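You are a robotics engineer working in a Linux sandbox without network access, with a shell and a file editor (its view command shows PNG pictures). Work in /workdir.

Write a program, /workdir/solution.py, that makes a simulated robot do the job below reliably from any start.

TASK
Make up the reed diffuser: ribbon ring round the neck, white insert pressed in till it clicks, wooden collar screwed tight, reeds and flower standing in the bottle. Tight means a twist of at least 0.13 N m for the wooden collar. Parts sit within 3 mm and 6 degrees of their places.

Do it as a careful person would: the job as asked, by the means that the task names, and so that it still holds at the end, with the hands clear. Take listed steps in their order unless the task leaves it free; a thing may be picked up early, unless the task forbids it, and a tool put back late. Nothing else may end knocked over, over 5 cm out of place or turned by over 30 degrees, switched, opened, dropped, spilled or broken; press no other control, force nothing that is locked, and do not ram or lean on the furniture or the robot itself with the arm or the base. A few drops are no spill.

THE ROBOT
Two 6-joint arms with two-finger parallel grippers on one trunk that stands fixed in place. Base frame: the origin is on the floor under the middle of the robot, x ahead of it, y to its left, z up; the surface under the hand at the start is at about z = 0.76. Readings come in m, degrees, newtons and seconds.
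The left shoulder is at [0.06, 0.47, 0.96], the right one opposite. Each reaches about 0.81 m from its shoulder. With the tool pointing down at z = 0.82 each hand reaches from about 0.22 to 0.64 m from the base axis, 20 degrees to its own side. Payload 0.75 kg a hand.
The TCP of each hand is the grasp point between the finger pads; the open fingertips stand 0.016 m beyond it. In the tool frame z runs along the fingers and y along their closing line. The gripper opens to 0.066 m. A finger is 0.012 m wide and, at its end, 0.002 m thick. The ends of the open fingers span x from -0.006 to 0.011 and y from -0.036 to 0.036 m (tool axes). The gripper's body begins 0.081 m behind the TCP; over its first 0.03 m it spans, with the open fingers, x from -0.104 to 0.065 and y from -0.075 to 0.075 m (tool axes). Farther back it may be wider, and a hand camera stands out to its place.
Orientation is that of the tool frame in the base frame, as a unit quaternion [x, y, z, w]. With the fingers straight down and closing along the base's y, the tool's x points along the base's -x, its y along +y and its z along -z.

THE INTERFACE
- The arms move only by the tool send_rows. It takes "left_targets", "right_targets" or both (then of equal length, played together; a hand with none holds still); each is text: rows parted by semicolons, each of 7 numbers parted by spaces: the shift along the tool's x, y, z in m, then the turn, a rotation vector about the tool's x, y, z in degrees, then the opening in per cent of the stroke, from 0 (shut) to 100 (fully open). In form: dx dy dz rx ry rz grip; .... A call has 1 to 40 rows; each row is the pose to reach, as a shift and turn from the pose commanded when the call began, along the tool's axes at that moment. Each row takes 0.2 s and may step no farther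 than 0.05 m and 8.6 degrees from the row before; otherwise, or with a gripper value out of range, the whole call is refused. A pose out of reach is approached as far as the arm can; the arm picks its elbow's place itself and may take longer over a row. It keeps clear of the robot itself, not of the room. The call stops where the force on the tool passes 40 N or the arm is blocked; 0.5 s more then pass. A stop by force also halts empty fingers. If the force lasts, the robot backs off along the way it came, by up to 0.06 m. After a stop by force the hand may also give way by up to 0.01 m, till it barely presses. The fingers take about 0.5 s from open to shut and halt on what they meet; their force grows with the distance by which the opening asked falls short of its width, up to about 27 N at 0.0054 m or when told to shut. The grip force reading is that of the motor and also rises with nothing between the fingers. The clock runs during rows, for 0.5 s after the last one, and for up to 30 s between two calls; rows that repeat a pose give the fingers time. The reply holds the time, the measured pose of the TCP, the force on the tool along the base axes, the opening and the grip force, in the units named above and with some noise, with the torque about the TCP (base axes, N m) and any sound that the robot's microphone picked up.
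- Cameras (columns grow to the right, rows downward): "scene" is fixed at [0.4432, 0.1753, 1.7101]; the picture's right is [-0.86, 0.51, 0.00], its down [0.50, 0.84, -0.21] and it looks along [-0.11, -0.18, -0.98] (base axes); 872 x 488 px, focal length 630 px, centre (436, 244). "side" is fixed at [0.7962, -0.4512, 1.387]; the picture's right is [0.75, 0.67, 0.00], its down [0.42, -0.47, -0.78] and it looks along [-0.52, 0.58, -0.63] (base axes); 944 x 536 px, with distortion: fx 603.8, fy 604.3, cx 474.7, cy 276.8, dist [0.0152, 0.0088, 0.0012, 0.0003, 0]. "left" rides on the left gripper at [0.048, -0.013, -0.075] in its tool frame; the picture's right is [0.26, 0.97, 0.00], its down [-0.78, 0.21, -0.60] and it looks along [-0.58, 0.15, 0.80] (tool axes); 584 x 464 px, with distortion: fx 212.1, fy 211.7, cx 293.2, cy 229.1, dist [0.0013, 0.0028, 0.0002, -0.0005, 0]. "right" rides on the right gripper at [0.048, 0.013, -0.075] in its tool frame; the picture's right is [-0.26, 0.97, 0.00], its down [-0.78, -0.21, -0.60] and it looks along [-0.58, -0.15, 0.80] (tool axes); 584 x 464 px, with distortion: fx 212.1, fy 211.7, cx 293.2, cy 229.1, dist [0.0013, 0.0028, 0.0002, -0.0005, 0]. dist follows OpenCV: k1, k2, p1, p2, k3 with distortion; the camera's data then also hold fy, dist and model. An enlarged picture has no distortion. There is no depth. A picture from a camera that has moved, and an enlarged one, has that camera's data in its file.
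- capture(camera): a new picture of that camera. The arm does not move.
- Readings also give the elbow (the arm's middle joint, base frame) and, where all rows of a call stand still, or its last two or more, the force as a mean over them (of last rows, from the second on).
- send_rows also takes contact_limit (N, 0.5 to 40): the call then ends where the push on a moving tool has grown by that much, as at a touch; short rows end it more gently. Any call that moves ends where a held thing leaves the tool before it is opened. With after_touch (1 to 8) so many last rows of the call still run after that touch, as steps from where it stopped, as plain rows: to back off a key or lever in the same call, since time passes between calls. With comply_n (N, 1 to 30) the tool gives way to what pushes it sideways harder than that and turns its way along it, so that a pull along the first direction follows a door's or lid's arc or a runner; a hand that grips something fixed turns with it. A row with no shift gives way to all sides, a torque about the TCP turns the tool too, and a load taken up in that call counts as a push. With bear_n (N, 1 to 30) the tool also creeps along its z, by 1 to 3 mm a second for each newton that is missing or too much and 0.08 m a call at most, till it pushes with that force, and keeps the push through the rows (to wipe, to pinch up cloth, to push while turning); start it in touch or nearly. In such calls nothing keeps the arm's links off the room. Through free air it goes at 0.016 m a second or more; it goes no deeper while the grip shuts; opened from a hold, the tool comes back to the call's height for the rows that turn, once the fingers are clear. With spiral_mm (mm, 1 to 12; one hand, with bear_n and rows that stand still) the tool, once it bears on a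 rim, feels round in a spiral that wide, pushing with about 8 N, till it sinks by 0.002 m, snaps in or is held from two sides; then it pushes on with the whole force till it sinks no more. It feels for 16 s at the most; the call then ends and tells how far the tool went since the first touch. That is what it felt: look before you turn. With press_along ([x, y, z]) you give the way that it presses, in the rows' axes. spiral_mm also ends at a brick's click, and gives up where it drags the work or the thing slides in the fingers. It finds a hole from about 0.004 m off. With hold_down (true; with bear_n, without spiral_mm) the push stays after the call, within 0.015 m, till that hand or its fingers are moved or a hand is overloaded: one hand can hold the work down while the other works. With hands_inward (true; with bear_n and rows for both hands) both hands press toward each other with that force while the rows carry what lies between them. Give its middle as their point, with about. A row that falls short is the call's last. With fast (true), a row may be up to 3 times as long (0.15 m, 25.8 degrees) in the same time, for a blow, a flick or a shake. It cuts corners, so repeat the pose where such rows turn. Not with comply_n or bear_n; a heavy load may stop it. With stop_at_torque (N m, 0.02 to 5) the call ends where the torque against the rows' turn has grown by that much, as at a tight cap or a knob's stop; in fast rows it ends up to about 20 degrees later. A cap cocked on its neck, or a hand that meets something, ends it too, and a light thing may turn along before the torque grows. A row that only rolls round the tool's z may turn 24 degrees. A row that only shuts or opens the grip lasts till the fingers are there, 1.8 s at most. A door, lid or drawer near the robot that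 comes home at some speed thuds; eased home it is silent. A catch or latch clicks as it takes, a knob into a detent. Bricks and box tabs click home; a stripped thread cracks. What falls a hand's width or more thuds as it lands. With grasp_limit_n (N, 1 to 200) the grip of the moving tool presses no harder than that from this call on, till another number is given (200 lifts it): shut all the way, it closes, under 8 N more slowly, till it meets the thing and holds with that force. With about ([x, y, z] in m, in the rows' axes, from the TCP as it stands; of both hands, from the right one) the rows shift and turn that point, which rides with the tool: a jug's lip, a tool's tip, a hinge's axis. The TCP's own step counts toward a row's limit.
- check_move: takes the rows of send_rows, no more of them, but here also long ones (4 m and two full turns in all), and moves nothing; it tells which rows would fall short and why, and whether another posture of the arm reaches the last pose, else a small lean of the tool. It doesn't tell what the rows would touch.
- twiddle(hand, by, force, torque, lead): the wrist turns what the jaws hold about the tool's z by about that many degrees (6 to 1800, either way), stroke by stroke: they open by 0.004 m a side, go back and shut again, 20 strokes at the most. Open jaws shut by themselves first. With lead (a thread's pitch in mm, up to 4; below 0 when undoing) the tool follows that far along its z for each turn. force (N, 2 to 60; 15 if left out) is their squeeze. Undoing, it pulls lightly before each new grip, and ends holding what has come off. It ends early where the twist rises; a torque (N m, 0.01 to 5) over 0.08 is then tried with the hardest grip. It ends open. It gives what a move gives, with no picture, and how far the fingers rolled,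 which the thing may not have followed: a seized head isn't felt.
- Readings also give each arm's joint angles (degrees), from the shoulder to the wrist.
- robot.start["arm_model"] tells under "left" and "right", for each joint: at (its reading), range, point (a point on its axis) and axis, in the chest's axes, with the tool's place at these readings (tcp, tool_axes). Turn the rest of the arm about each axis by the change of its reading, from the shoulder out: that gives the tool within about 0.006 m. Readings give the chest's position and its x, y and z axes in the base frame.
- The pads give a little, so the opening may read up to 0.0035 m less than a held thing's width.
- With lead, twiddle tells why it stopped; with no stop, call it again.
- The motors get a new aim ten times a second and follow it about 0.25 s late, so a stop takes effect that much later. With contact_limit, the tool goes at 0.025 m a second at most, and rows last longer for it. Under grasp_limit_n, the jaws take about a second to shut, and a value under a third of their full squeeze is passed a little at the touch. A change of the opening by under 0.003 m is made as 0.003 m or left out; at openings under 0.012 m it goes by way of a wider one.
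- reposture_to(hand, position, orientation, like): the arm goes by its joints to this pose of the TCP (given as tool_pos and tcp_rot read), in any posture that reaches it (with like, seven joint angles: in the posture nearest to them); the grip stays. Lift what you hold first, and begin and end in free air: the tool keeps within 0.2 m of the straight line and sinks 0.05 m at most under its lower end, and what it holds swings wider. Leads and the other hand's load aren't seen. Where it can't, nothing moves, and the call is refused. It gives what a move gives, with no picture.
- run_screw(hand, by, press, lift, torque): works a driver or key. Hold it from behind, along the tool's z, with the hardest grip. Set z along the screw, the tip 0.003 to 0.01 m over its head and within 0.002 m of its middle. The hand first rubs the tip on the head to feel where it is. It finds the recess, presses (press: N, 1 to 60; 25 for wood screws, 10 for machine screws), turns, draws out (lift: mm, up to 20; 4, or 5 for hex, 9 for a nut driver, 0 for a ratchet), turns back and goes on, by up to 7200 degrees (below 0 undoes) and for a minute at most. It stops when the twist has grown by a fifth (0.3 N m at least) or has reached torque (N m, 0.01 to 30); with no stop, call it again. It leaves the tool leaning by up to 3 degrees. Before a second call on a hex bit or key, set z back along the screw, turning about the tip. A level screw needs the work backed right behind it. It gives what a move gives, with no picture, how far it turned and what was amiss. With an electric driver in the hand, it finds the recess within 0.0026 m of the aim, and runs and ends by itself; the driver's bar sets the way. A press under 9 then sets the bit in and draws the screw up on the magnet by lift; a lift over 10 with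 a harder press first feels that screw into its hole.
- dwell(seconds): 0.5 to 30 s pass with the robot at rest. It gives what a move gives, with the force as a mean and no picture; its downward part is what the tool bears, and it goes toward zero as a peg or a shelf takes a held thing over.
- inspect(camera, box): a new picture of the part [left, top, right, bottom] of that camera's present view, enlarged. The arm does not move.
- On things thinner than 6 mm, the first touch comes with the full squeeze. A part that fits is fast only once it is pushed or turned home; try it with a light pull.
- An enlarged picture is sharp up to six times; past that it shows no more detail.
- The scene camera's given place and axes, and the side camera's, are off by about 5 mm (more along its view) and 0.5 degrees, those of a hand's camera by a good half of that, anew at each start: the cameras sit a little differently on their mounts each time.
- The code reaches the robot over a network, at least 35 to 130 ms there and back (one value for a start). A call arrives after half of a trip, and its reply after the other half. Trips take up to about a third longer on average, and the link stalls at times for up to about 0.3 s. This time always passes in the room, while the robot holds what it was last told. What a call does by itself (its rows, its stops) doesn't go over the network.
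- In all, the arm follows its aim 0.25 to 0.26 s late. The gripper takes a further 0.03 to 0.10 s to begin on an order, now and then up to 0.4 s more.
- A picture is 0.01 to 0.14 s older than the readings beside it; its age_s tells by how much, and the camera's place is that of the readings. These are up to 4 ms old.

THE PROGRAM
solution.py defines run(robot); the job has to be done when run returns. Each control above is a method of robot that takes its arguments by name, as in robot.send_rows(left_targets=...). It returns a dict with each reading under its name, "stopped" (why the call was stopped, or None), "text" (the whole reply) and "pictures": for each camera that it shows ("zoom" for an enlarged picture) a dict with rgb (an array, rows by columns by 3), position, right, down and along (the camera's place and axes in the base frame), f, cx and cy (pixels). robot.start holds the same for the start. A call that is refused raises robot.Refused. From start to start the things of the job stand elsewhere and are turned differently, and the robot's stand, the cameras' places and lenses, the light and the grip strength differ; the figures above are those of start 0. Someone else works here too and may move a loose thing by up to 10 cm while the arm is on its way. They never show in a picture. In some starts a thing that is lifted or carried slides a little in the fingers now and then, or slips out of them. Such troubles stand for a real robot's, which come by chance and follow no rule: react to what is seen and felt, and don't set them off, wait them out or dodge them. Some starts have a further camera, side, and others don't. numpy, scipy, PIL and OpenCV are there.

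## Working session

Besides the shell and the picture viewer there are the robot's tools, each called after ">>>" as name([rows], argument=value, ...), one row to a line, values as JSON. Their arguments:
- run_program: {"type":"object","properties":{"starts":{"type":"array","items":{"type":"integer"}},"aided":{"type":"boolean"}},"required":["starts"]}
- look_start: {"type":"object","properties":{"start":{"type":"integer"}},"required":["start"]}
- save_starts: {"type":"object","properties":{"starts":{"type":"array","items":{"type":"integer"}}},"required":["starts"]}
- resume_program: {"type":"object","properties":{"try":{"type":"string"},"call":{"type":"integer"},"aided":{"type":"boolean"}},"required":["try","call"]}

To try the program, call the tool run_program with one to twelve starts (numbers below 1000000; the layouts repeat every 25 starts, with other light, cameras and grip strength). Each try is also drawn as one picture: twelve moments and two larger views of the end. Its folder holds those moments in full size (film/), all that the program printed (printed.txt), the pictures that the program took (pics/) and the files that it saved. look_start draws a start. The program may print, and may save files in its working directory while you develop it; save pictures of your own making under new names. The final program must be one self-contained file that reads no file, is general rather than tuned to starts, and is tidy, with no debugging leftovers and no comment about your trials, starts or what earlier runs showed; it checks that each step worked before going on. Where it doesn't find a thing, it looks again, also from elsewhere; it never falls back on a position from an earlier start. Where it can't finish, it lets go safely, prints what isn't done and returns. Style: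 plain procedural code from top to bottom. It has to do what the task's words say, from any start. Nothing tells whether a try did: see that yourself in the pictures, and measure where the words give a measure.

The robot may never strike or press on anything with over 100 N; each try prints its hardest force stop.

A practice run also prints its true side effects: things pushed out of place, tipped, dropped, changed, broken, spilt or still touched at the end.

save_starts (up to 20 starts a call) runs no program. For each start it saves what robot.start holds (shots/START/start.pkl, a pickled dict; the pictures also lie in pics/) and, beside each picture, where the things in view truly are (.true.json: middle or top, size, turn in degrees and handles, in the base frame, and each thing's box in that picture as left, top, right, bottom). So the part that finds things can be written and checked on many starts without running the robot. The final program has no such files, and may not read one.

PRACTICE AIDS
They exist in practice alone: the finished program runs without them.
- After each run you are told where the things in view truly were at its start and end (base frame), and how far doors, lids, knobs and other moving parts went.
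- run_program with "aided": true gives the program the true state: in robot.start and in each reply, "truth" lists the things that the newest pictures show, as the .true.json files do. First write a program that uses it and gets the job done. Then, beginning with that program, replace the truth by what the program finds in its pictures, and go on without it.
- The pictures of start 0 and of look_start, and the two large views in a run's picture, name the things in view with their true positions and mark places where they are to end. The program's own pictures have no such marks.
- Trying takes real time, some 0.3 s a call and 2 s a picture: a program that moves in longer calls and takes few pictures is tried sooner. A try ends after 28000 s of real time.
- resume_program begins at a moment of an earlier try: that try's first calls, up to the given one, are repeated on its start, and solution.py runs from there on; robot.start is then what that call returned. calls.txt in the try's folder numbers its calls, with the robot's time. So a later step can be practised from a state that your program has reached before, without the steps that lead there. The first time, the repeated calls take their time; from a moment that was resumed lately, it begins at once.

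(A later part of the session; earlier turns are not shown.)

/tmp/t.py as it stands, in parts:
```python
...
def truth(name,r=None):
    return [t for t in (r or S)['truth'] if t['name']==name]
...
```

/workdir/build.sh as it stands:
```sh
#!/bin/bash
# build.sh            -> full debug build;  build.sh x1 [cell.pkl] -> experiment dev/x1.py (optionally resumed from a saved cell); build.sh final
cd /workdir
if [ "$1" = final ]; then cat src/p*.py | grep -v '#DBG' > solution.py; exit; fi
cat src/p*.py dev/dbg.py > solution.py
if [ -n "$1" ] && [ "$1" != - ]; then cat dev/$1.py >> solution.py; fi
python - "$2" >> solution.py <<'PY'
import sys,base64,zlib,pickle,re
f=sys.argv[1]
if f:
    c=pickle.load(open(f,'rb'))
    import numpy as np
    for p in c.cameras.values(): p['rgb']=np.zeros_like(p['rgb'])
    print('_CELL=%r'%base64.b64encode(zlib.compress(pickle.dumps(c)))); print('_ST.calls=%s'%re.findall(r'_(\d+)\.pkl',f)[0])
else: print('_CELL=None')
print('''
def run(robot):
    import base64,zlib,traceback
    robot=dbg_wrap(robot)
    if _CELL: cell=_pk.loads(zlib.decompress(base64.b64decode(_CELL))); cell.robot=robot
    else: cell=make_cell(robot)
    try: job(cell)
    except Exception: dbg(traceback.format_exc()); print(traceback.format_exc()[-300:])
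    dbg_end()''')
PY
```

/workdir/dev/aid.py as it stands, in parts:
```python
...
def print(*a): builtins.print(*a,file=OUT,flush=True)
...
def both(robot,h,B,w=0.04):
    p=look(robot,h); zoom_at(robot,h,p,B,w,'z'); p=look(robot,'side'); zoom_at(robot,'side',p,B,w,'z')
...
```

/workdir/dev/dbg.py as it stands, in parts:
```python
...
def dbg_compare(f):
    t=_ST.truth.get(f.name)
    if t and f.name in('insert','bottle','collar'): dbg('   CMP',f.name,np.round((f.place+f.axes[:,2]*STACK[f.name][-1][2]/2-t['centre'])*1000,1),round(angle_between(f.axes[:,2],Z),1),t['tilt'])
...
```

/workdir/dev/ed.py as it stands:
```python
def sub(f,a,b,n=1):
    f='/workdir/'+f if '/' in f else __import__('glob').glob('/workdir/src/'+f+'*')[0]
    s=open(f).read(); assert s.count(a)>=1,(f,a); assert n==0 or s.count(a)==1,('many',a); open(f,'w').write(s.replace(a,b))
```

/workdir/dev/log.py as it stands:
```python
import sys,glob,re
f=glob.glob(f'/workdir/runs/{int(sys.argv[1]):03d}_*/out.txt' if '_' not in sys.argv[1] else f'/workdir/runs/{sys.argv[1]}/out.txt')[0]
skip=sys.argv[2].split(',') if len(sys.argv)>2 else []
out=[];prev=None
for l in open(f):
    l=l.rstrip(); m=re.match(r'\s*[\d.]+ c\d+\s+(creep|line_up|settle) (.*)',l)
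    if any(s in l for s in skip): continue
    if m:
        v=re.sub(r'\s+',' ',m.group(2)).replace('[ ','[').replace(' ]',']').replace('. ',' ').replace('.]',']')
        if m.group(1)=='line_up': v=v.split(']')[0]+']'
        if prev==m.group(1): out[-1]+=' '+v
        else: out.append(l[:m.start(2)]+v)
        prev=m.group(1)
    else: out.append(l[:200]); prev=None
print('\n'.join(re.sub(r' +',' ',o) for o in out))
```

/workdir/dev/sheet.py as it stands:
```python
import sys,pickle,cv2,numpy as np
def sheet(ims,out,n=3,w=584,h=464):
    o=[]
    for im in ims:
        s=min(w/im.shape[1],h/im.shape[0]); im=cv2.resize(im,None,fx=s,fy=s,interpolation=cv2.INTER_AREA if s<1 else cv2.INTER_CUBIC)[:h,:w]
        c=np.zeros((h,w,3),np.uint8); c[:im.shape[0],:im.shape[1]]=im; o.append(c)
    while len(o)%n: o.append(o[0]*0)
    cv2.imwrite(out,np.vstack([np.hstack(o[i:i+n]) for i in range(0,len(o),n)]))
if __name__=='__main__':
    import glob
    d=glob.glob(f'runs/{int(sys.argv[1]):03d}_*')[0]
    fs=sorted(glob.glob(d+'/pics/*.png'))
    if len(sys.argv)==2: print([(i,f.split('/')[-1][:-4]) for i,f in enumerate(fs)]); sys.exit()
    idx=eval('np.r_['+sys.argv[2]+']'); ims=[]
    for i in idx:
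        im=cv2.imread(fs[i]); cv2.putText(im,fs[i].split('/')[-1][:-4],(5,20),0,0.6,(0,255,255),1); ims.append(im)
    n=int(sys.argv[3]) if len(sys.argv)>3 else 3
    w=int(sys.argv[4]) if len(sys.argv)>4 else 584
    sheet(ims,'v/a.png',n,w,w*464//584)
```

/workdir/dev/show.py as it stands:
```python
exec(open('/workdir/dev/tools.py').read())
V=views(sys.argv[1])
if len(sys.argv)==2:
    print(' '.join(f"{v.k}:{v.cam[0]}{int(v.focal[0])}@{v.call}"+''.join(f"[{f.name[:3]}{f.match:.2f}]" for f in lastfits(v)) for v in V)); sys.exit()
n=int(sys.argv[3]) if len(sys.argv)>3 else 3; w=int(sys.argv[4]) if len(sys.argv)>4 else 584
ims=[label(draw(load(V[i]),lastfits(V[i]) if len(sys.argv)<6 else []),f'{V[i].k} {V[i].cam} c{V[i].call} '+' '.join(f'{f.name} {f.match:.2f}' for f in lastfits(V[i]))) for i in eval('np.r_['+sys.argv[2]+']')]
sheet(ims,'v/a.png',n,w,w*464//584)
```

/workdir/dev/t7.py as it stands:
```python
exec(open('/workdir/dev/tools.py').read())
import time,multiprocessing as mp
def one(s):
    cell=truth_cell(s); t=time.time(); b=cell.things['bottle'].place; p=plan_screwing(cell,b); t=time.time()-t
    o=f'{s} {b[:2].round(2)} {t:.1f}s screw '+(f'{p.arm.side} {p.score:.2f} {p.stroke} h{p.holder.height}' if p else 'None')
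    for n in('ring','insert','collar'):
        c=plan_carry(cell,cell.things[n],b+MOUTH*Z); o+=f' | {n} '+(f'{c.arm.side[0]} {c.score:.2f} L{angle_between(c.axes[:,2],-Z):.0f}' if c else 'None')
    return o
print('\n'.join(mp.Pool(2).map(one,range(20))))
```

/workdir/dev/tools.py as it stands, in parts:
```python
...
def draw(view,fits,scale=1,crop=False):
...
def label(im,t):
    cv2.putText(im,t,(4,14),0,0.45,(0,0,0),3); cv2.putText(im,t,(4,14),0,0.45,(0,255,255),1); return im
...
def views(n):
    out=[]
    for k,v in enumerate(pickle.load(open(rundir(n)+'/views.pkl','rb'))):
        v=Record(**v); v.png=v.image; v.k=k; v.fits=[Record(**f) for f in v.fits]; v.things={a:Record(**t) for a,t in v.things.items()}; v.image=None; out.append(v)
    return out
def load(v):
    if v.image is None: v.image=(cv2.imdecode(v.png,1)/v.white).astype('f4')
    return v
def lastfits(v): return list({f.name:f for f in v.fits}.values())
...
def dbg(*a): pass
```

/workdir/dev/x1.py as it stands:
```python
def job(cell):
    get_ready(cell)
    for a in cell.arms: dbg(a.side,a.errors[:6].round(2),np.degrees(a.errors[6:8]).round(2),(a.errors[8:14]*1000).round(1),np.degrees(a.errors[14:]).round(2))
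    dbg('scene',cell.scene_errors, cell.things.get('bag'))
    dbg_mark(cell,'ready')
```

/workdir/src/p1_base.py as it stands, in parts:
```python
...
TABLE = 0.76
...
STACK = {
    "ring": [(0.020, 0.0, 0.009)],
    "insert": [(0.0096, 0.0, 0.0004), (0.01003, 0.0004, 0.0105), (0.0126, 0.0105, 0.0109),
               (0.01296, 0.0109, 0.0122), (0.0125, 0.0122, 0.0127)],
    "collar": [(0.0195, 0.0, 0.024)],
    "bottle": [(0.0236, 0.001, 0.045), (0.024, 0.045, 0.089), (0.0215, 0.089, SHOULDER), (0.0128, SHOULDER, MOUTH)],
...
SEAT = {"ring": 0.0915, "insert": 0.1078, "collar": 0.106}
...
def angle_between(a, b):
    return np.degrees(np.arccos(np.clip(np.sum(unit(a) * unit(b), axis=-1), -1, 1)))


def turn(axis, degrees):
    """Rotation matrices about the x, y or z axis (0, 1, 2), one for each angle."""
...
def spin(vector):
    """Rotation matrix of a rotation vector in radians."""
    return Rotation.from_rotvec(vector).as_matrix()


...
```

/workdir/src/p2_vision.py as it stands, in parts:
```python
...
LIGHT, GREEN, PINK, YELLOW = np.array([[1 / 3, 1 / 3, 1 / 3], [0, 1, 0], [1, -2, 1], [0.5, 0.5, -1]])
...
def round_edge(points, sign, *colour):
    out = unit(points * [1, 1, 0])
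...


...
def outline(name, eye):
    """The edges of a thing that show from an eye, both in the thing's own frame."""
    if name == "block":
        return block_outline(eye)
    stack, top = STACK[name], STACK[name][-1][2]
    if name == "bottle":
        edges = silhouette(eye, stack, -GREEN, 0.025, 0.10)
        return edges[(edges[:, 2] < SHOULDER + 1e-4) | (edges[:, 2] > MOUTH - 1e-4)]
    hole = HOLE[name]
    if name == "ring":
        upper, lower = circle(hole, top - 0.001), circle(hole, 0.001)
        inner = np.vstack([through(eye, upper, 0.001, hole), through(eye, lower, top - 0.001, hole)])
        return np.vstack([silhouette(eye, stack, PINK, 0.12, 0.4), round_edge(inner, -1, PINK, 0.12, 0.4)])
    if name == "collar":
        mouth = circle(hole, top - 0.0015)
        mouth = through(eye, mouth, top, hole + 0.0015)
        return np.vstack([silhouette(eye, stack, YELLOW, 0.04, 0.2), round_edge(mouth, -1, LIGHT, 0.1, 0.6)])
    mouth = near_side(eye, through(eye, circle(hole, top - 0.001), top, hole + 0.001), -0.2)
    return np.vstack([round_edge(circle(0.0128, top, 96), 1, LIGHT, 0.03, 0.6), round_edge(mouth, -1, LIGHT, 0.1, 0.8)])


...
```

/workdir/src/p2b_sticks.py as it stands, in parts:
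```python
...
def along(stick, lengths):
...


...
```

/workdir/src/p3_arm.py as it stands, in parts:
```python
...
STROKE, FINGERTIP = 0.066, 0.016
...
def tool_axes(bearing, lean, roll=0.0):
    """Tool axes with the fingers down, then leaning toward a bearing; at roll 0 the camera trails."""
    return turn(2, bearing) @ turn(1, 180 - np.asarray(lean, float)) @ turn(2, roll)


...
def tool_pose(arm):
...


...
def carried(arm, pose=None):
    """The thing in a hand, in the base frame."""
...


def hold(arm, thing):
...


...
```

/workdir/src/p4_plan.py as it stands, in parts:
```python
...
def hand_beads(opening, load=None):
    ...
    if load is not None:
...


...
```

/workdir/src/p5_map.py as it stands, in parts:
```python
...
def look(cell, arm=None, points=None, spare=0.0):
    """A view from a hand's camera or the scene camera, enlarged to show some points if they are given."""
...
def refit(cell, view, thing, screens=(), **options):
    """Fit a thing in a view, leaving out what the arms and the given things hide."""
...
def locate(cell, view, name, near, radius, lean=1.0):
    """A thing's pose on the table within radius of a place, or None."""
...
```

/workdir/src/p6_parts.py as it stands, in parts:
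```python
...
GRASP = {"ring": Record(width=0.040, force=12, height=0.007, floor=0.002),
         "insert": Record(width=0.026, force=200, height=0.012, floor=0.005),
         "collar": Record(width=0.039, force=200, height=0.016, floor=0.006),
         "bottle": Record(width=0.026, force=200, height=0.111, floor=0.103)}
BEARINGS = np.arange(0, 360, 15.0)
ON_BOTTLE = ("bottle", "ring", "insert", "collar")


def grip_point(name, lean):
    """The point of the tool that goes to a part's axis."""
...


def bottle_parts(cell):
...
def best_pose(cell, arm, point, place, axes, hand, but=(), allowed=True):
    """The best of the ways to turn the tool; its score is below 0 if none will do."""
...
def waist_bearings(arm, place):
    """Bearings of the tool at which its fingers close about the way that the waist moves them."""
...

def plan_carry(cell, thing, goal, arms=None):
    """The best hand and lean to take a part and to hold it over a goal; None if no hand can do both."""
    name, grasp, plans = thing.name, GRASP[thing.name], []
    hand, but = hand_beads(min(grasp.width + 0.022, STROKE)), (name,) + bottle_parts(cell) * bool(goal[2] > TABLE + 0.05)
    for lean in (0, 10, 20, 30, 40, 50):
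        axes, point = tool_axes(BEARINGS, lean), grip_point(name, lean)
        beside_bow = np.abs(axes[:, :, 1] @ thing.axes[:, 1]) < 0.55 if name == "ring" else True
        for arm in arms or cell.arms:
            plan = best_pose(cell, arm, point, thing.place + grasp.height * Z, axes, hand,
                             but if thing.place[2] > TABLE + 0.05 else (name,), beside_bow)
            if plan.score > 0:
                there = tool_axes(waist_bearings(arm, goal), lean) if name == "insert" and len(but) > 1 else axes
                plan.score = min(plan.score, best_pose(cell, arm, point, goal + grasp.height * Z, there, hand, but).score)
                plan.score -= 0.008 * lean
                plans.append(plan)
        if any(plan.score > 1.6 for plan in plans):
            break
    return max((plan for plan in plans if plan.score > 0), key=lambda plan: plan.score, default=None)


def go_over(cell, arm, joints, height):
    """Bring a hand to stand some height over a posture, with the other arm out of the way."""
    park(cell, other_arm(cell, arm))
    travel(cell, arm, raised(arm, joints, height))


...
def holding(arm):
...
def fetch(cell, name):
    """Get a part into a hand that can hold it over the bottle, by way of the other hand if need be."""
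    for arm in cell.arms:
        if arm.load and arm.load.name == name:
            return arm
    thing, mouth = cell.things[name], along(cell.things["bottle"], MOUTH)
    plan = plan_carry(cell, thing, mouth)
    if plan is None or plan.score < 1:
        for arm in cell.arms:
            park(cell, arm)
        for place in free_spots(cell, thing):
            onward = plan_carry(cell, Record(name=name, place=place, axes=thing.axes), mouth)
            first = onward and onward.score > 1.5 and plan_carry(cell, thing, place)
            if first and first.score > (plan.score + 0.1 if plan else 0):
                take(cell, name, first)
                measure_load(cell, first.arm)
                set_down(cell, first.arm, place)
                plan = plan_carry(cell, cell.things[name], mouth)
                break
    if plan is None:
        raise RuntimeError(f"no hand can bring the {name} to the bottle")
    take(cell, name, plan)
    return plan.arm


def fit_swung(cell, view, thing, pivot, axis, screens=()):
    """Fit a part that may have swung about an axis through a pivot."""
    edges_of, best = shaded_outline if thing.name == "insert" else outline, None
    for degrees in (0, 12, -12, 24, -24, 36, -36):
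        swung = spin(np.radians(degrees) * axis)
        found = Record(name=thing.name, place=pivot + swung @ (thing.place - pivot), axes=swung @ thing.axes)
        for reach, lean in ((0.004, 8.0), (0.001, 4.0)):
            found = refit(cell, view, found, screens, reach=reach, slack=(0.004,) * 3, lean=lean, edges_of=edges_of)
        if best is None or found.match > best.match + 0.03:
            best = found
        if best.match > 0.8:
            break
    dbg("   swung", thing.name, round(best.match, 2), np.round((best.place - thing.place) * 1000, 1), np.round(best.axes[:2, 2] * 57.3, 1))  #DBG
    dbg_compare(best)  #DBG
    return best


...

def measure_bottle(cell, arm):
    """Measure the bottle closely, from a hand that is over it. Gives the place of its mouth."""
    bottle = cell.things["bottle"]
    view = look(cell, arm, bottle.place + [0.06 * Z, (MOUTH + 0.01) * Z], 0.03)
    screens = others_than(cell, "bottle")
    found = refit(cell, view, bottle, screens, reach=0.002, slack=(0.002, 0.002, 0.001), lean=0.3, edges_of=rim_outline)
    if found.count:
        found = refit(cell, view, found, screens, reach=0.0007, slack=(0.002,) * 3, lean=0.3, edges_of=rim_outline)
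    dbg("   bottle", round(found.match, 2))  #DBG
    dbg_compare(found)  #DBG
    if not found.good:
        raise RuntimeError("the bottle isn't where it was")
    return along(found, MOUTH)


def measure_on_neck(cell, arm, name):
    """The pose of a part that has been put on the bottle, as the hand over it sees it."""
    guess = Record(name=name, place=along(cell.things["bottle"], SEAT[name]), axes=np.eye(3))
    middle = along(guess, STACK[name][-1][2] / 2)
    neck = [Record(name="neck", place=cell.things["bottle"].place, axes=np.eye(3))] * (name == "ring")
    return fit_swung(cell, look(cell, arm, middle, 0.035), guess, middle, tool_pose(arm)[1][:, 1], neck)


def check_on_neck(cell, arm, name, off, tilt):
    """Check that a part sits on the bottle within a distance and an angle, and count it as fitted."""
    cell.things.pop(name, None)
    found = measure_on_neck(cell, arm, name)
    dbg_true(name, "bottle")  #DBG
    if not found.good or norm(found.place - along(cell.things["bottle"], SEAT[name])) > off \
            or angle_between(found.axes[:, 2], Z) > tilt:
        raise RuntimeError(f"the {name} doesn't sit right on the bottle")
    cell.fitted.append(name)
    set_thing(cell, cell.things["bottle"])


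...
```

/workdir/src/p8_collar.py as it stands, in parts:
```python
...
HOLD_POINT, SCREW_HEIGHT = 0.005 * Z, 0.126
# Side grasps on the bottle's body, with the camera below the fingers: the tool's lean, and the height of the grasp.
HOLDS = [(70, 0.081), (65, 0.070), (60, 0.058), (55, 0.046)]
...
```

```bash
cd /workdir; cat > dev/multi.py <<'E'
# multi.py ncol w RUN:idx,idx RUN:idx ...  (idx may be negative; suffix r = no marks)
exec(open('/workdir/dev/tools.py').read())
n,w=int(sys.argv[1]),int(sys.argv[2]); ims=[]
for a in sys.argv[3:]:
    r,idx=a.split(':'); r=r if '_' not in r else '%03d_start%s'%(int(r.split('_')[0]),r.split('_')[1]); V=views(r)
    for i in idx.split(','):
        v=V[int(i.rstrip('r'))]; F=lastfits(v)
        im=draw(load(v),[] if i.endswith('r') else F,w/v.size[0]); ims.append(label(im,f'{r} {v.k} {v.cam} c{v.call} '+' '.join(f'{f.name[:4]} {f.match:.2f}' for f in F)))
sheet(ims,'v/a.png',n,w,w*464//584)
E
python dev/multi.py 3 520 53_0:32,33 53_1:28 53_2:37 53_3:28,29
```

```text
(no output)
```

View /workdir/v/a.png

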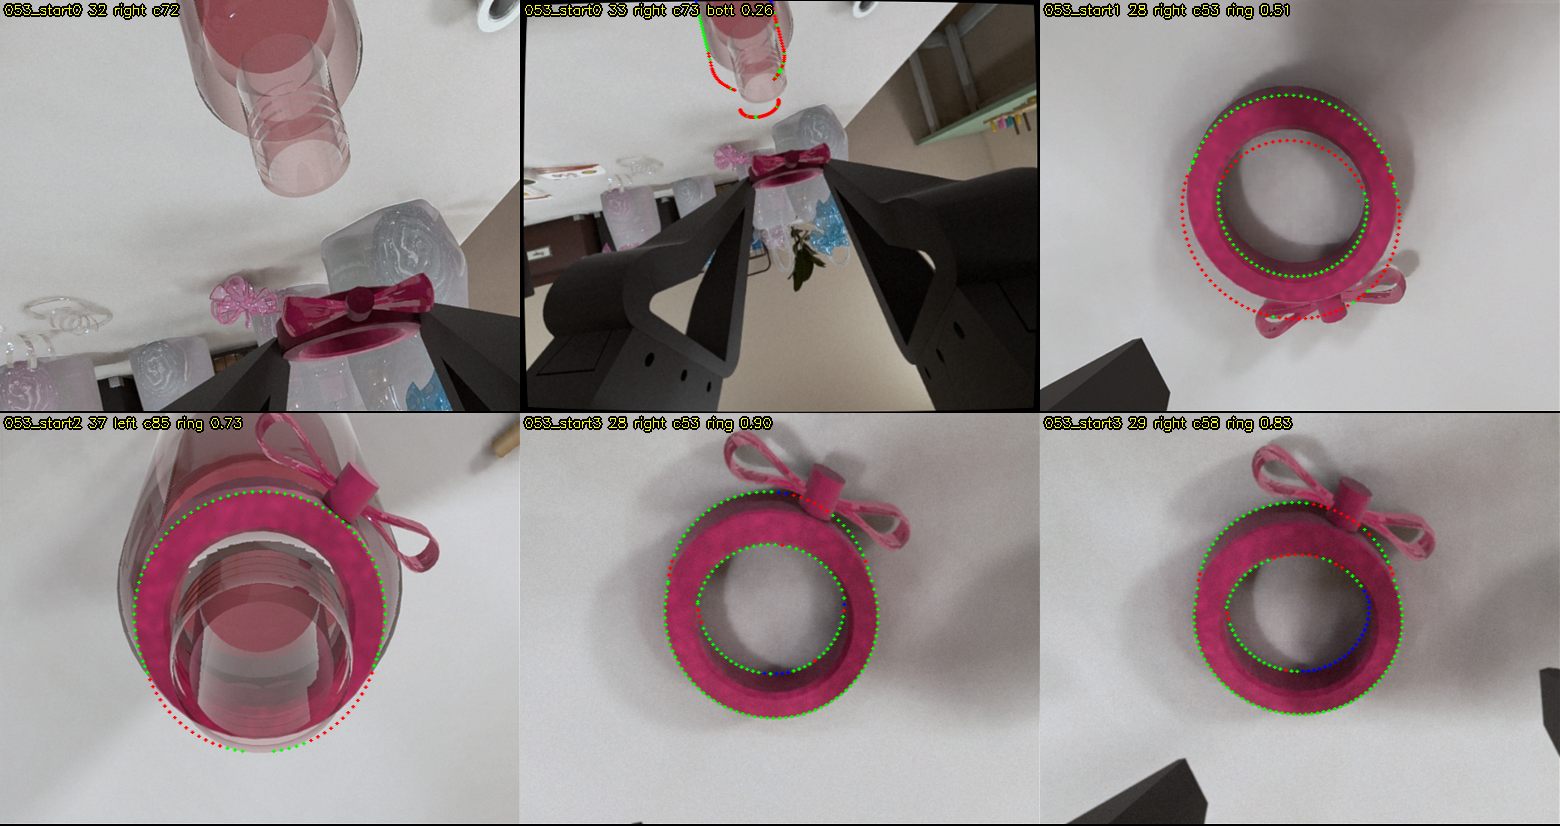

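```bash
cd /workdir; python - <<'E'
exec(open('/workdir/dev/ed.py').read())
sub('p2_',"PINK, 0.12, 0.4), round_edge(inner, -1, PINK, 0.12, 0.4)","PINK, 0.08, 0.14), round_edge(inner, -1, PINK, 0.08, 0.14)")
s=open('src/p6_parts.py').read()
i=s.index('def plan_carry('); j=s.index('def go_over(')
s=s[:i]+'''def plan_carry(cell, thing, goal):
    """The best hand and lean to take a part and to hold it over a goal; None if no hand can do both.

    Work at the bottle's neck takes an almost upright tool, whose camera sees both the part and the bottle.
    """
    name, grasp, plans = thing.name, GRASP[thing.name], []
    hand, to_neck = hand_beads(min(grasp.width + 0.022, STROKE)), goal[2] > TABLE + 0.05
    but = (name,) + bottle_parts(cell) * bool(to_neck)
    for rank, (lean, roll) in enumerate(LEANS[:(2 if name == "insert" else 4) if to_neck else None]):
        axes, point = tool_axes(BEARINGS, lean, roll), grip_point(name, lean)
        beside_bow = np.abs(axes[:, :, 1] @ thing.axes[:, 1]) < 0.33 if name == "ring" else True
        for arm in cell.arms:
            plan = best_pose(cell, arm, point, thing.place + grasp.height * Z, axes, hand,
                             but if thing.place[2] > TABLE + 0.05 else (name,), beside_bow)
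            if plan.score > 0:
                there = tool_axes(waist_bearings(arm, goal), lean, roll) if name == "insert" and to_neck else axes
                plan.score = min(plan.score, best_pose(cell, arm, point, goal + grasp.height * Z, there, hand, but).score)
                plan.score -= 0.04 * rank
                plans.append(plan)
        if any(plan.score > 1.6 for plan in plans):
            break
    return max((plan for plan in plans if plan.score > 0), key=lambda plan: plan.score, default=None)


'''+s[j:]
i=s.index('def fit_swung('); j=s.index('def measure_bottle(')
s=s[:i]+'''def fit_swung(cell, view, thing, pivot, axis):
    """Fit a part that may have swung about an axis through a pivot."""
    edges_of, best = shaded_outline if thing.name == "insert" else outline, None
    for degrees in (0, 12, -12, 24, -24, 36, -36):
        swung = spin(np.radians(degrees) * axis)
        found = Record(name=thing.name, place=pivot + swung @ (thing.place - pivot), axes=swung @ thing.axes)
        for reach, lean in ((0.004, 8.0), (0.001, 4.0)):
            found = refit(cell, view, found, reach=reach, slack=(0.004,) * 3, lean=lean, edges_of=edges_of)
        if best is None or found.match > best.match + 0.03:
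            best = found
        if best.match > 0.8:
            break
    dbg("   swung", thing.name, round(best.match, 2), np.round((best.place - thing.place) * 1000, 1), np.round(best.axes[:2, 2] * 57.3, 1))  #DBG
    dbg_compare(best)  #DBG
    return best


def measure_load(cell, arm):
    """See how a hand holds its part, which may have slid or swung between the fingers."""
    thing, grasp = carried(arm), GRASP[arm.load.name]
    pinch = along(thing, grasp.height)
    found = fit_swung(cell, look(cell, arm, pinch, 0.012 + 0.5 * grasp.width), thing, pinch, tool_pose(arm)[1][:, 1])
    if not holding(arm) or not found.good:
        raise RuntimeError(f"the {thing.name} has slipped in the fingers")
    hold(arm, found)


'''+s[j:]
i=s.index('def measure_on_neck('); j=s.index('def check_on_neck(')
s=s[:i]+'''def measure_on_neck(cell, arm, name):
    """The pose of a part that sits upright on the bottle, as the hand over it sees it."""
    bottle = cell.things["bottle"]
    found = Record(name=name, place=along(bottle, SEAT[name]), axes=np.eye(3))
    view = look(cell, arm, along(found, STACK[name][-1][2] / 2), 0.035)
    neck = [Record(name="neck", place=bottle.place, axes=np.eye(3))] * (name == "ring")
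    for reach in (0.004, 0.001):
        found = refit(cell, view, found, neck, reach=reach, slack=(0.002,) * 3, lean=0.5 if name == "ring" else 2.0)
    dbg("   on neck", name, round(found.match, 2), np.round((found.place - along(bottle, SEAT[name])) * 1000, 1), np.round(found.axes[:2, 2] * 57.3, 1))  #DBG
    return found


'''+s[j:]
s=s.replace('''ON_BOTTLE = ("bottle", "ring", "insert", "collar")
''','''# The tool's leans and rolls for taking a part, from the best to the worst.
LEANS = [(0, 0), (10, 0), (10, 180), (20, 0), (20, 180), (30, 180), (40, 180), (50, 180), (30, 0), (40, 0), (50, 0)]
''').replace("if plan is None or plan.score < 1:","if plan is None or plan.score < 1.15:")
open('src/p6_parts.py','w').write(s)
sub('p8',"with the camera below the fingers","with the camera on top")
sub('p3',"at roll 0 the camera trails.","at roll 180 the camera is on top.")
E
cat > dev/t8.py <<'E'
# re-run locate on saved views: t8.py name run run ...
exec(open('/workdir/dev/tools.py').read())
def dbg_fit(*a): pass
name=sys.argv[1]
for r in sys.argv[2:]:
    o=[]
    for v in views(r):
        F=[f for f in lastfits(v) if f.name==name]
        if F and name in v.things and v.things[name].place[2]<0.77:
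            load(v); cell=Record(things={},arms=[]); f=locate(cell,v,name,v.things[name].place,0.06,lean=1.0)
            o.append('%s%d %.2f>%.2f'%(v.cam[0],v.k,F[0].match,f.match if f else 0))
    print(r,' '.join(o))
E
python dev/t8.py ring 053_start0 053_start1 053_start2 053_start3; OMP_NUM_THREADS=1 python dev/t7.py | cut -d'|' -f2- | paste - - 
```

```text
053_start0 l9 0.98>0.98 l12 0.98>0.98 l13 0.89>0.85 r16 0.97>0.97 r17 0.63>0.63 r18 0.62>0.64 r19 0.95>0.95 r20 0.84>0.84 r30 0.80>0.80 r31 0.71>0.72
053_start1 l8 0.97>0.97 l10 0.99>1.00 l11 0.92>0.92 l12 0.98>0.98 l13 0.83>0.80 r16 0.82>0.80 r17 0.98>0.98 r18 0.78>0.79 r28 0.51>0.90 r29 0.57>0.63
053_start2 l10 0.75>0.79 l11 0.73>0.72 l12 0.74>0.74 r14 0.97>0.96 r16 0.98>0.97 r18 0.95>0.97 r19 0.96>0.96 r20 0.74>0.76 l28 0.93>0.93 l29 0.93>0.93
053_start3 l13 0.69>0.75 r14 0.74>0.73 r17 0.85>0.85 r28 0.90>0.90 r29 0.83>0.84
 ring None | insert l 2.00 L0 | collar l 1.66 L0	 ring r 1.97 L0 | insert r 1.48 L10 | collar l 1.96 L10
 ring l 1.99 L0 | insert None | collar l 1.94 L0	 ring r 1.37 L10 | insert l 2.00 L0 | collar r 1.13 L20
 ring l 1.97 L0 | insert l 2.00 L0 | collar l 1.10 L20	 ring r 1.79 L20 | insert None | collar l 1.98 L0
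 ring l 2.00 L0 | insert l 1.95 L10 | collar l 1.67 L0	 ring None | insert r 1.74 L0 | collar r 1.07 L10
 ring l 1.98 L0 | insert r 2.00 L0 | collar l 2.00 L0	 ring None | insert l 1.88 L10 | collar l 1.89 L0
 ring l 1.82 L20 | insert None | collar l 1.85 L20	 ring l 1.97 L0 | insert l 1.99 L0 | collar l 1.99 L0
 ring r 1.81 L0 | insert l 1.52 L10 | collar l 1.99 L0	 ring r 1.73 L10 | insert r 1.14 L10 | collar l 1.96 L0
 ring l 1.04 L20 | insert l 1.94 L10 | collar r 1.73 L20	 ring l 1.96 L0 | insert l 1.95 L10 | collar l 1.06 L20
 ring l 1.87 L0 | insert r 1.16 L10 | collar l 1.98 L0	 ring l 1.98 L0 | insert l 1.52 L10 | collar l 1.95 L0
 ring None | insert None | collar None	 ring None | insert None | collar r 1.83 L20
```

```bash
cd /workdir; ./build.sh x30; cat > dev/logs.sh <<'E'
#!/bin/bash
# logs.sh RUN "starts" skip [tail]
for s in $2; do echo "== $s"; python /workdir/dev/log.py $1_start$s travel,MARK,calib,survey,STEP,$3 | sed -E 's/^ *[0-9.]+ (c[0-9]+)/\1/; s/ -?0\]/]/g' | tail -${4:-1000}; done
E
chmod +x dev/logs.sh
```

```text
(no output)
```

>>> run_program(starts=[1,2,3,4], aided=true)

```text
start 1: the program ran to its end; ended at 418 s after 372 calls; force stops 0; side effects: none; picture: runs/054_start1/film.png
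truly, at the start (base frame, m): diffuser bottle middle [0.372, -0.045, 0.819], turned 15.0 degrees; ribbon ring middle [0.529, -0.132, 0.764], turned 61.0 degrees; reed middle [0.447, 0.021, 0.859], turned -94.0 degrees; reed middle [0.442, -0.054, 0.859], turned -94.0 degrees; reed middle [0.499, 0.017, 0.859], turned -94.0 degrees; wood flower middle [0.514, 0.122, 0.771], turned 81.0 degrees; neck insert middle [0.408, -0.12, 0.766], turned 84.0 degrees; wooden collar middle [0.395, 0.261, 0.772], turned 155.0 degrees; reed block middle [0.471, -0.018, 0.777], turned -94.0 degrees
truly, at the end (base frame, m): diffuser bottle middle [0.365, -0.049, 0.819], turned 27.0 degrees; ribbon ring middle [0.366, -0.048, 0.856], turned 147.0 degrees; reed middle [0.447, 0.021, 0.859], turned -94.0 degrees; reed middle [0.442, -0.054, 0.859], turned -94.0 degrees; reed middle [0.499, 0.017, 0.859], turned -94.0 degrees; wood flower middle [0.51, 0.105, 0.772], turned 160.0 degrees; neck insert middle [0.365, -0.049, 0.874], turned 29.0 degrees; wooden collar middle [0.365, -0.049, 0.875], turned 127.0 degrees; 25 dollar hang tag middle [0.384, 0.309, 0.76], turned 174.0 degrees; 35 dollar hang tag middle [0.445, 0.337, 0.76], turned 180.0 degrees; 50 dollar hang tag middle [0.502, 0.337, 0.76], turned -177.0 degrees
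ok 417.5 372

start 2: the program ran to its end; ended at 129 s after 89 calls; force stops 0; side effects: none; picture: runs/054_start2/film.png
truly, at the start (base frame, m): diffuser bottle middle [0.442, 0.08, 0.819], turned 37.0 degrees; ribbon ring middle [0.345, 0.209, 0.764], turned -168.0 degrees; reed middle [0.308, 0.047, 0.859], turned -89.0 degrees; reed middle [0.31, -0.028, 0.859], turned -89.0 degrees; reed middle [0.36, 0.049, 0.859], turned -89.0 degrees; wood flower middle [0.446, 0.246, 0.771], turned -168.0 degrees; neck insert middle [0.391, -0.13, 0.766], turned 104.0 degrees; wooden collar middle [0.249, 0.109, 0.772], turned 96.0 degrees; reed block middle [0.335, 0.01, 0.777], turned -89.0 degrees; fern gift bow middle [0.603, 0.291, 0.986], turned -88.0 degrees; 35 dollar hang tag middle [0.392, 0.348, 0.76], turned 175.0 degrees; fern gift bag front handle middle [0.621, 0.295, 1.003], turned -88.0 degrees; 50 dollar hang tag middle [0.449, 0.343, 0.76], turned 178.0 degrees; clear cap middle [0.65, 0.259, 0.934], turned -85.0 degrees; 25 dollar hang tag middle [0.238, 0.387, 0.76], turned 177.0 degrees; fern gift bag back handle middle [0.667, 0.3, 1.009], turned -90.0 degrees
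truly, at the end (base frame, m): diffuser bottle middle [0.442, 0.08, 0.819], turned 36.0 degrees; ribbon ring middle [0.439, 0.084, 0.874], turned -142.0 degrees; reed middle [0.308, 0.047, 0.859], turned -89.0 degrees; reed middle [0.31, -0.028, 0.859], turned -89.0 degrees; reed middle [0.36, 0.049, 0.859], turned -89.0 degrees; wood flower middle [0.446, 0.246, 0.771], turned -168.0 degrees; neck insert middle [0.391, -0.13, 0.766], turned 104.0 degrees; wooden collar middle [0.249, 0.109, 0.772], turned 96.0 degrees; reed block middle [0.335, 0.01, 0.777], turned -89.0 degrees; clear cap middle [0.65, 0.259, 0.934], turned -85.0 degrees; fern gift bow middle [0.603, 0.291, 0.986], turned -88.0 degrees; body mist bottle middle [0.65, 0.259, 0.855], turned -85.0 degrees; peony gift bow middle [0.704, 0.142, 0.791], turned -28.0 degrees; packed bath pouf middle [0.596, 0.317, 0.815], turned -86.0 degrees; fern gift bag front handle middle [0.621, 0.295, 1.003], turned -88.0 degrees; fern gift bag middle [0.636, 0.301, 0.861]
put_ring the ring doesn't sit right on the bottle

start 3: the program ran to its end; ended at 289 s after 235 calls; force stops 0; side effects: none; picture: runs/054_start3/film.png
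truly, at the start (base frame, m): diffuser bottle middle [0.407, 0.048, 0.819], turned 131.0 degrees; ribbon ring middle [0.565, -0.2, 0.764], turned -129.0 degrees; reed middle [0.439, -0.098, 0.859], turned -90.0 degrees; reed middle [0.439, -0.173, 0.859], turned -90.0 degrees; reed middle [0.491, -0.098, 0.859], turned -90.0 degrees; wood flower middle [0.391, -0.219, 0.768], turned 70.0 degrees; neck insert middle [0.518, 0.173, 0.766], turned -140.0 degrees; wooden collar middle [0.58, -0.107, 0.772], turned 11.0 degrees; 25 dollar hang tag middle [0.388, 0.237, 0.76], turned 177.0 degrees; 35 dollar hang tag middle [0.445, 0.237, 0.76], turned 180.0 degrees; reed block middle [0.465, -0.135, 0.777], turned -90.0 degrees; 50 dollar hang tag middle [0.503, 0.237, 0.76], turned -177.0 degrees; fern gift bow middle [0.753, 0.141, 0.986], turned -88.0 degrees
truly, at the end (base frame, m): diffuser bottle middle [0.408, 0.049, 0.819], turned 129.0 degrees; ribbon ring middle [0.406, 0.047, 0.856], turned -55.0 degrees; reed middle [0.439, -0.098, 0.859], turned -90.0 degrees; reed middle [0.439, -0.173, 0.859], turned -90.0 degrees; reed middle [0.491, -0.098, 0.859], turned -90.0 degrees; wood flower middle [0.391, -0.219, 0.768], turned 70.0 degrees; neck insert middle [0.408, 0.049, 0.875], turned -142.0 degrees; wooden collar middle [0.58, -0.107, 0.772], turned 11.0 degrees; reed block middle [0.465, -0.135, 0.777], turned -90.0 degrees; 25 dollar hang tag middle [0.388, 0.237, 0.76], turned 177.0 degrees; 35 dollar hang tag middle [0.445, 0.237, 0.76], turned 180.0 degrees; 50 dollar hang tag middle [0.503, 0.237, 0.76], turned -177.0 degrees; fern gift bow middle [0.753, 0.141, 0.986], turned -88.0 degrees; packed bath pouf middle [0.746, 0.167, 0.815], turned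 -86.0 degrees; fern gift bag front handle middle [0.771, 0.145, 1.003], turned -88.0 degrees; clear cap middle [0.8, 0.109, 0.934], turned -86.0 degrees
put_insert the insert doesn't sit right on the bottle

start 4: the program ran to its end; ended at 252 s after 210 calls; force stops 0; side effects: none; picture: runs/054_start4/film.png
truly, at the start (base frame, m): diffuser bottle middle [0.489, 0.086, 0.819], turned -109.0 degrees; ribbon ring middle [0.327, 0.234, 0.764], turned 123.0 degrees; reed middle [0.443, -0.045, 0.859], turned -70.0 degrees; reed middle [0.468, -0.116, 0.859], turned -70.0 degrees; reed middle [0.492, -0.028, 0.859], turned -70.0 degrees; wood flower middle [0.346, 0.141, 0.771], turned -101.0 degrees; neck insert middle [0.348, -0.01, 0.766], turned -133.0 degrees; wooden collar middle [0.359, -0.124, 0.772], turned 9.0 degrees; reed block middle [0.48, -0.072, 0.777], turned -70.0 degrees; fern gift bow middle [0.653, 0.241, 0.986], turned -88.0 degrees; 25 dollar hang tag middle [0.288, 0.337, 0.76], turned 177.0 degrees; 35 dollar hang tag middle [0.345, 0.337, 0.76], turned 180.0 degrees; fern gift bag front handle middle [0.671, 0.245, 1.003], turned -88.0 degrees; 50 dollar hang tag middle [0.402, 0.337, 0.76], turned -177.0 degrees; fern gift bag back handle middle [0.717, 0.25, 1.009], turned -90.0 degrees; tape roll middle [0.661, -0.28, 0.769], turned -90.0 degrees
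truly, at the end (base frame, m): diffuser bottle middle [0.488, 0.086, 0.819], turned -109.0 degrees; ribbon ring middle [0.49, 0.083, 0.856], turned 47.0 degrees; reed middle [0.443, -0.045, 0.859], turned -70.0 degrees; reed middle [0.468, -0.116, 0.859], turned -70.0 degrees; reed middle [0.492, -0.028, 0.859], turned -70.0 degrees; wood flower middle [0.346, 0.141, 0.771], turned -101.0 degrees; neck insert middle [0.489, 0.086, 0.882], turned -130.0 degrees; wooden collar middle [0.359, -0.124, 0.772], turned 9.0 degrees; reed block middle [0.48, -0.072, 0.777], turned -70.0 degrees; fern gift bow middle [0.653, 0.241, 0.986], turned -88.0 degrees; body mist bottle middle [0.7, 0.209, 0.855], turned -85.0 degrees; packed bath pouf middle [0.646, 0.267, 0.815], turned -86.0 degrees; fern gift bag front handle middle [0.671, 0.245, 1.003], turned -88.0 degrees; fern gift bag middle [0.686, 0.251, 0.861]; fern gift bag back handle middle [0.717, 0.25, 1.009], turned -90.0 degrees; peony gift bow middle [0.754, 0.092, 0.791], turned -28.0 degrees
put_insert the insert doesn't sit right on the bottle
```

```bash
cd /workdir; dev/logs.sh 054 "1 2 3 4" line_up,creep,seen,grasp,opening,TRUE 32
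```

```text
== 1
c194 TEXT right heard: snap
c194 pressed True [-4.8 -6.3 19.6] [-0.7 -0. -2.4] [-0.1 2.8 1.2 -0. 0. -0.1]
c196 take collar left [ 32. 22. 119. 1. 27. 5.] 10 1.96
c215 bottle 0.71
c215 CMP bottle [1.7 3.6 0.4] 0.5 0
c216 swung collar 0.93 [-0.3 -0. -0.2] [-1.6 1.9]
c216 CMP collar [ 3. 2.5 -0.2] 2.5 3
c220 bottle 0.78
c220 CMP bottle [1.7 3.3 0.8] 0.4 0
c221 swung collar 0.94 [-0. 0. 0.] [-1.6 2.4]
c221 CMP collar [ 2.3 2.7 -0.2] 2.9 4
c226 bottle 0.7
c226 CMP bottle [1.5 3.4 0.6] 0.5 0
c229 short 0.3
c233 on neck collar 0.97 [0.4 0. 2.4] [ 0.6 -0.9]
c233 screw right [54. 39. 65. -1. 77. 52.] 60 0.94 0.081 [ 69. 41. 100. -127. 40. -29.]
c236 side view 0.96 [0.9 1.6 1.8]
c241 hold 0.0469 [-0.8 -0.2 0.8] 0.1
c244 CMP collar [ 2.7 2.4 -1.5] 1.8 0
c256 stroke 60 [3, 5, 9, 3, 5, 3] 0.0371 [368.3 -44.4 885.8]
c265 stroke 120 [5, 6, 5, 5, 5, 1] 0.0371 [367.2 -44.6 884.7]
c274 stroke 180 [5, 6, 7, 2, 7, 8] 0.0371 [367.5 -44.9 884. ]
c283 stroke 240 [6, 5, 2, 6, 4, 3] 0.0367 [367.8 -45.2 883.4]
c292 stroke 300 [4, 6, 2, 2, 7, 5] 0.0367 [367.7 -45. 883. ]
c301 stroke 360 [5, 1, 3, 2, -1, 3] 0.0367 [367.3 -44.9 882.5]
c310 stroke 420 [7, 1, 2, 5, 2,] 0.0367 [366.8 -45.1 882.3]
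c319 stroke 480 [5, 5, 7, 3, 1, 5] 0.0367 [367. -45.2 882. ]
c328 stroke 540 [6, 5, 0, 0, -3, 5] 0.0367 [367.2 -45.5 880.9]
c337 stroke 600 [3, 2, 4, 5, 1, -1] 0.0367 [368.2 -45.5 883. ]
c346 stroke 660 [4, 0, 3, -1, 1, 3] 0.0367 [367.8 -45.2 882.1]
c358 stroke 722 [1, 3, -2, 1, 13, 17, 22, 21, 24] 0.0367 [367.7 -45.6 881.5]
c365 tight 734 [22, 26, 26, 49]
== 2
c50 place 1.02
c50 take ring left [ 40. 27. 110. 4. 45. -21.] 0 1.98
c66 bottle 0.78
c66 CMP bottle [ 9.7 4. -2.1] 0.6 0
c67 swung ring 0.88 [ 2.8 -0.3 -3. ] [-4.3 3.9]
c71 bottle 0.83
c71 CMP bottle [ 9.4 4.1 -1.7] 0.5 0
c72 swung ring 0.84 [-0.1 0. 0. ] [-3.3 2.6]
c76 bottle 0.81
c76 CMP bottle [ 9.9 4. -1.8] 0.5 0
c83 short -5.1
c88 on neck ring 0.19 [-1.7 0.6 0.3] [0. 0.1]
c88 ERR the ring doesn't sit right on the bottle
== 3
c122 aimed [9. 1.9 2.1] 15.4 (16, 0.889) (0, 0.819)
c134 dip [ 9.3 1.9 -0.5] 15.4 (16, 0.887) (0, 0.819)
c136 swept [15.7 1.7 0.6] 15.3 (16, 0.888) (0, 0.819)
c137 follows [0.66 0.39] 0.2 6.3
c140 bottle 0.77
c140 CMP bottle [-2. -2.1 2.4] 0.7 0
c141 swung insert 0.83 [ 0.2 -0.1 -0.1] [ 6.6 14.2]
c141 CMP insert [-1.7 -1.8 0.9] 15.9 16
c147 bottle 0.72
c147 CMP bottle [-1.8 -1.9 1.4] 0.5 0
c148 swung insert 0.85 [-0.1 0. 0.1] [ 8.5 14.1]
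c148 CMP insert [-2. -2.1 0.7] 16.7 17
c156 aimed [7.7 1.1 0.4] 16.3 (16, 0.888) (0, 0.819)
c166 dip [ 7.9 1.5 -1. ] 16.3 (17, 0.886) (0, 0.819)
c168 swept [ 9.9 0.9 -0.6] 16.3 (17, 0.887) (1, 0.819)
c169 follows [0.6 0.64] 1.4 0.5
c172 bottle 0.76
c172 CMP bottle [-1.8 -2. 2.1] 0.8 0
c173 swung insert 0.83 [ 0.1 -0. -0. ] [ 6.7 14.9]
c173 CMP insert [-1.9 -1.6 0.3] 16.6 17
c179 bottle 0.7
c179 CMP bottle [-1.6 -2.1 1.5] 0.5 0
c180 swung insert 0.85 [-0.1 0. 0.3] [ 8.2 14.2]
c180 CMP insert [-1.7 -2.2 0.9] 16.6 17
c187 aimed [8.7 0.3 4.1] 15.9 (16, 0.891) (0, 0.819)
c201 dip [ 8.2 1.7 -1.6] 15.9 (17, 0.886) (1, 0.819)
c203 swept [ 9.7 1.2 -1.5] 16.0 (18, 0.886) (1, 0.819)
c204 follows [0.42 0.69] 2.2 0.6
c220 turned [15.8 -0.5 -0.5] 7.0 (9, 0.886) (3, 0.82)
c229 back [14.9 1. -1.5] 6.3 (12, 0.885) (2, 0.82)
c234 on neck insert 0.88 [-1.6 0.7 3.7] [1.8 1. ]
c234 ERR the insert doesn't sit right on the bottle
== 4
c78 CMP bottle [-3.8 -0.7 0.7] 0.2 0
c85 short -2.5
c89 on neck ring 0.66 [-1.2 0.4 0.3] [ 0.3 -0.1]
c89 take insert left [59. 54. 57. 0. 68. -0.] 0 2.0
c104 bottle 0.77
c104 CMP bottle [-3.5 -0.3 1.1] 0.6 0
c105 swung insert 0.84 [ 2.1 -0.8 0.4] [-16.2 -6.2]
c105 CMP insert [-2.9 -1. 0.5] 17.6 17
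c114 bottle 0.76
c114 CMP bottle [-3.4 -0.3 1. ] 0.6 0
c115 swung insert 0.84 [ 0.1 -0. -0.1] [-14.8 -7.8]
c115 CMP insert [-3.4 -0.4 0.4] 16.9 16
c122 aimed [ 8. -0.6 4.5] 16.1 (15, 0.892) (0, 0.819)
c138 dip [ 8.7 -3.3 -0.5] 16.1 (15, 0.887) (0, 0.819)
c140 swept [16.5 -1. 1.5] 16.1 (15, 0.889) (0, 0.819)
c141 follows [0.78 0.44] 0.4 7.2
c144 bottle 0.81
c144 CMP bottle [-3.2 -0.8 1.6] 0.7 0
c145 swung insert 0.84 [-0. -0. -0.] [-15.9 -5.7]
c145 CMP insert [-3.6 -1.1 0.5] 17.1 16
c151 bottle 0.78
c151 CMP bottle [-3.4 -0.7 0.9] 0.6 0
c152 swung insert 0.83 [-0. -0.1 0. ] [-14.1 -6.8]
c152 CMP insert [-3.4 -0.9 -0.3] 15.9 15
c159 aimed [ 8.2 -1.2 0.4] 15.9 (15, 0.888) (0, 0.819)
c171 dip [ 7.7 0.4 -3.7] 16.0 (15, 0.884) (0, 0.819)
c173 swept [13.2 -0.3 -3.2] 15.9 (15, 0.884) (2, 0.82)
c174 follows [0.43 0.74] 4.8 3.8
c191 turned [18.2 0.9 -3.8] 6.6 (6, 0.882) (4, 0.821)
c204 back [11.7 -0.7 -2.6] 6.5 (6, 0.883) (1, 0.82)
c209 on neck insert 0.36 [ 2.1 1.4 -1.9] [ 2.7 -1.5]
c209 ERR the insert doesn't sit right on the bottle
```

```bash
cd /workdir; for s in 1 2 4; do python dev/show.py 054_start$s | tr ' ' '\n' | tail -8 | tr '\n' ' '; echo; done; python - <<'E'
exec(open('/workdir/dev/tools.py').read())
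V=views('054_start1'); p=None
for v in V:
    t=v.truth.get('flower')
    if t and (t['centre'],t['yaw'])!=p: p=(t['centre'],t['yaw']); print(v.k,v.call,p)
for r in ('053_start2','054_start1','054_start2','054_start3','054_start4'):
  for v in views(r):
    for f in lastfits(v):
        t=v.truth.get(f.name)
        if f.name in('ring',) and v.call>52 and v.call<95 and v.cam!='scene':
            c=np.array(t['centre'])+turn(2,t['yaw'])@[0,0.003,0]; print(r,v.k,round(f.match,2),np.round((f.place+0.0045*f.axes[:,2]-c)*1000,1),round(angle_between(f.axes[:,2],Z),1),t['tilt'],round(c[2],3))
E
python dev/multi.py 3 520 54_2:-7,-5,-2 54_4:-2r,-4r 54_1:-1
```

```text
60:l679@216[col0.93] 61:l590@220[bot0.78] 62:l679@221[col0.94] 63:l518@226[bot0.70] 64:l522@232[bot0.78] 65:l914@233[col0.97] 66:l547@236[col0.96] 67:r604@244[col0.85] 
32:l746@67[rin0.88] 33:l679@71[bot0.83] 34:l769@72[rin0.84] 35:l589@76[bot0.81] 36:l538@86[bot0.48] 37:l212@87[bot0.57] 38:l998@88[rin0.19] 39:s670@89 
55:l694@171 56:l708@173 57:l556@174[bot0.74] 58:l698@191 59:l693@204 60:l550@208[bot0.80] 61:l905@209[ins0.36] 62:s621@210 
0 7 ([0.514, 0.122, 0.771], 81.0)
58 214 ([0.51, 0.105, 0.772], 160.0)
053_start2 28 0.93 [10.   2.4 -2.8] 0.7 0 0.764
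053_start2 29 0.93 [10.   2.5 -2.8] 0.5 0 0.764
053_start2 32 0.89 [ 9.9  3.3 -3.5] 6.3 5 0.931
053_start2 34 0.86 [10.1  3.9 -3. ] 4.4 3 0.908
053_start2 37 0.73 [10.7  3.3 -2.4] 42.9 0 0.856
054_start1 28 0.9 [ 2.5  4.4 -1.6] 0.5 0 0.764
054_start1 29 0.91 [ 2.5  4.1 -1.5] 0.5 0 0.764
054_start1 32 0.85 [ 3.1  3.1 -1. ] 4.0 4 0.928
054_start1 34 0.81 [ 2.4  3.3 -0.8] 3.2 4 0.91
054_start1 37 0.68 [ 2.4  3.1 -1.1] 0.5 0 0.856
054_start2 28 0.9 [10.5  2.5 -2.3] 0.5 0 0.764
054_start2 29 0.92 [10.2  2.3 -2.4] 0.4 0 0.764
054_start2 32 0.88 [ 9.8  4.2 -2.6] 5.8 5 0.929
054_start2 34 0.84 [ 9.8  3.8 -2.8] 4.2 3 0.909
054_start2 38 0.19 [ 12.1   1.5 -17.7] 0.1 30 0.874
054_start3 28 0.91 [-4.8 -5.4 -0.5] 0.5 0 0.764
054_start3 29 0.83 [-4.9 -5.5 -0.3] 0.4 0 0.764
054_start3 32 0.39 [-4.3 -3.3 -1.2] 19.3 4 0.927
054_start3 34 0.24 [-0.5 -0.8 -6.8] 35.6 3 0.909
054_start3 37 0.63 [-2.1 -1.9 -0.5] 0.4 0 0.856
054_start4 28 0.94 [-3.3 -0.7 -0.9] 0.4 0 0.764
054_start4 29 0.94 [-3.4 -0.4 -0.5] 0.4 0 0.764
054_start4 32 0.83 [-3.6 -0.9 -0.7] 4.9 4 0.931
054_start4 34 0.83 [-3.5 -0.6 -1.1] 4.5 2 0.906
054_start4 37 0.66 [-2.9 -0.3  0.3] 0.3 0 0.856
```

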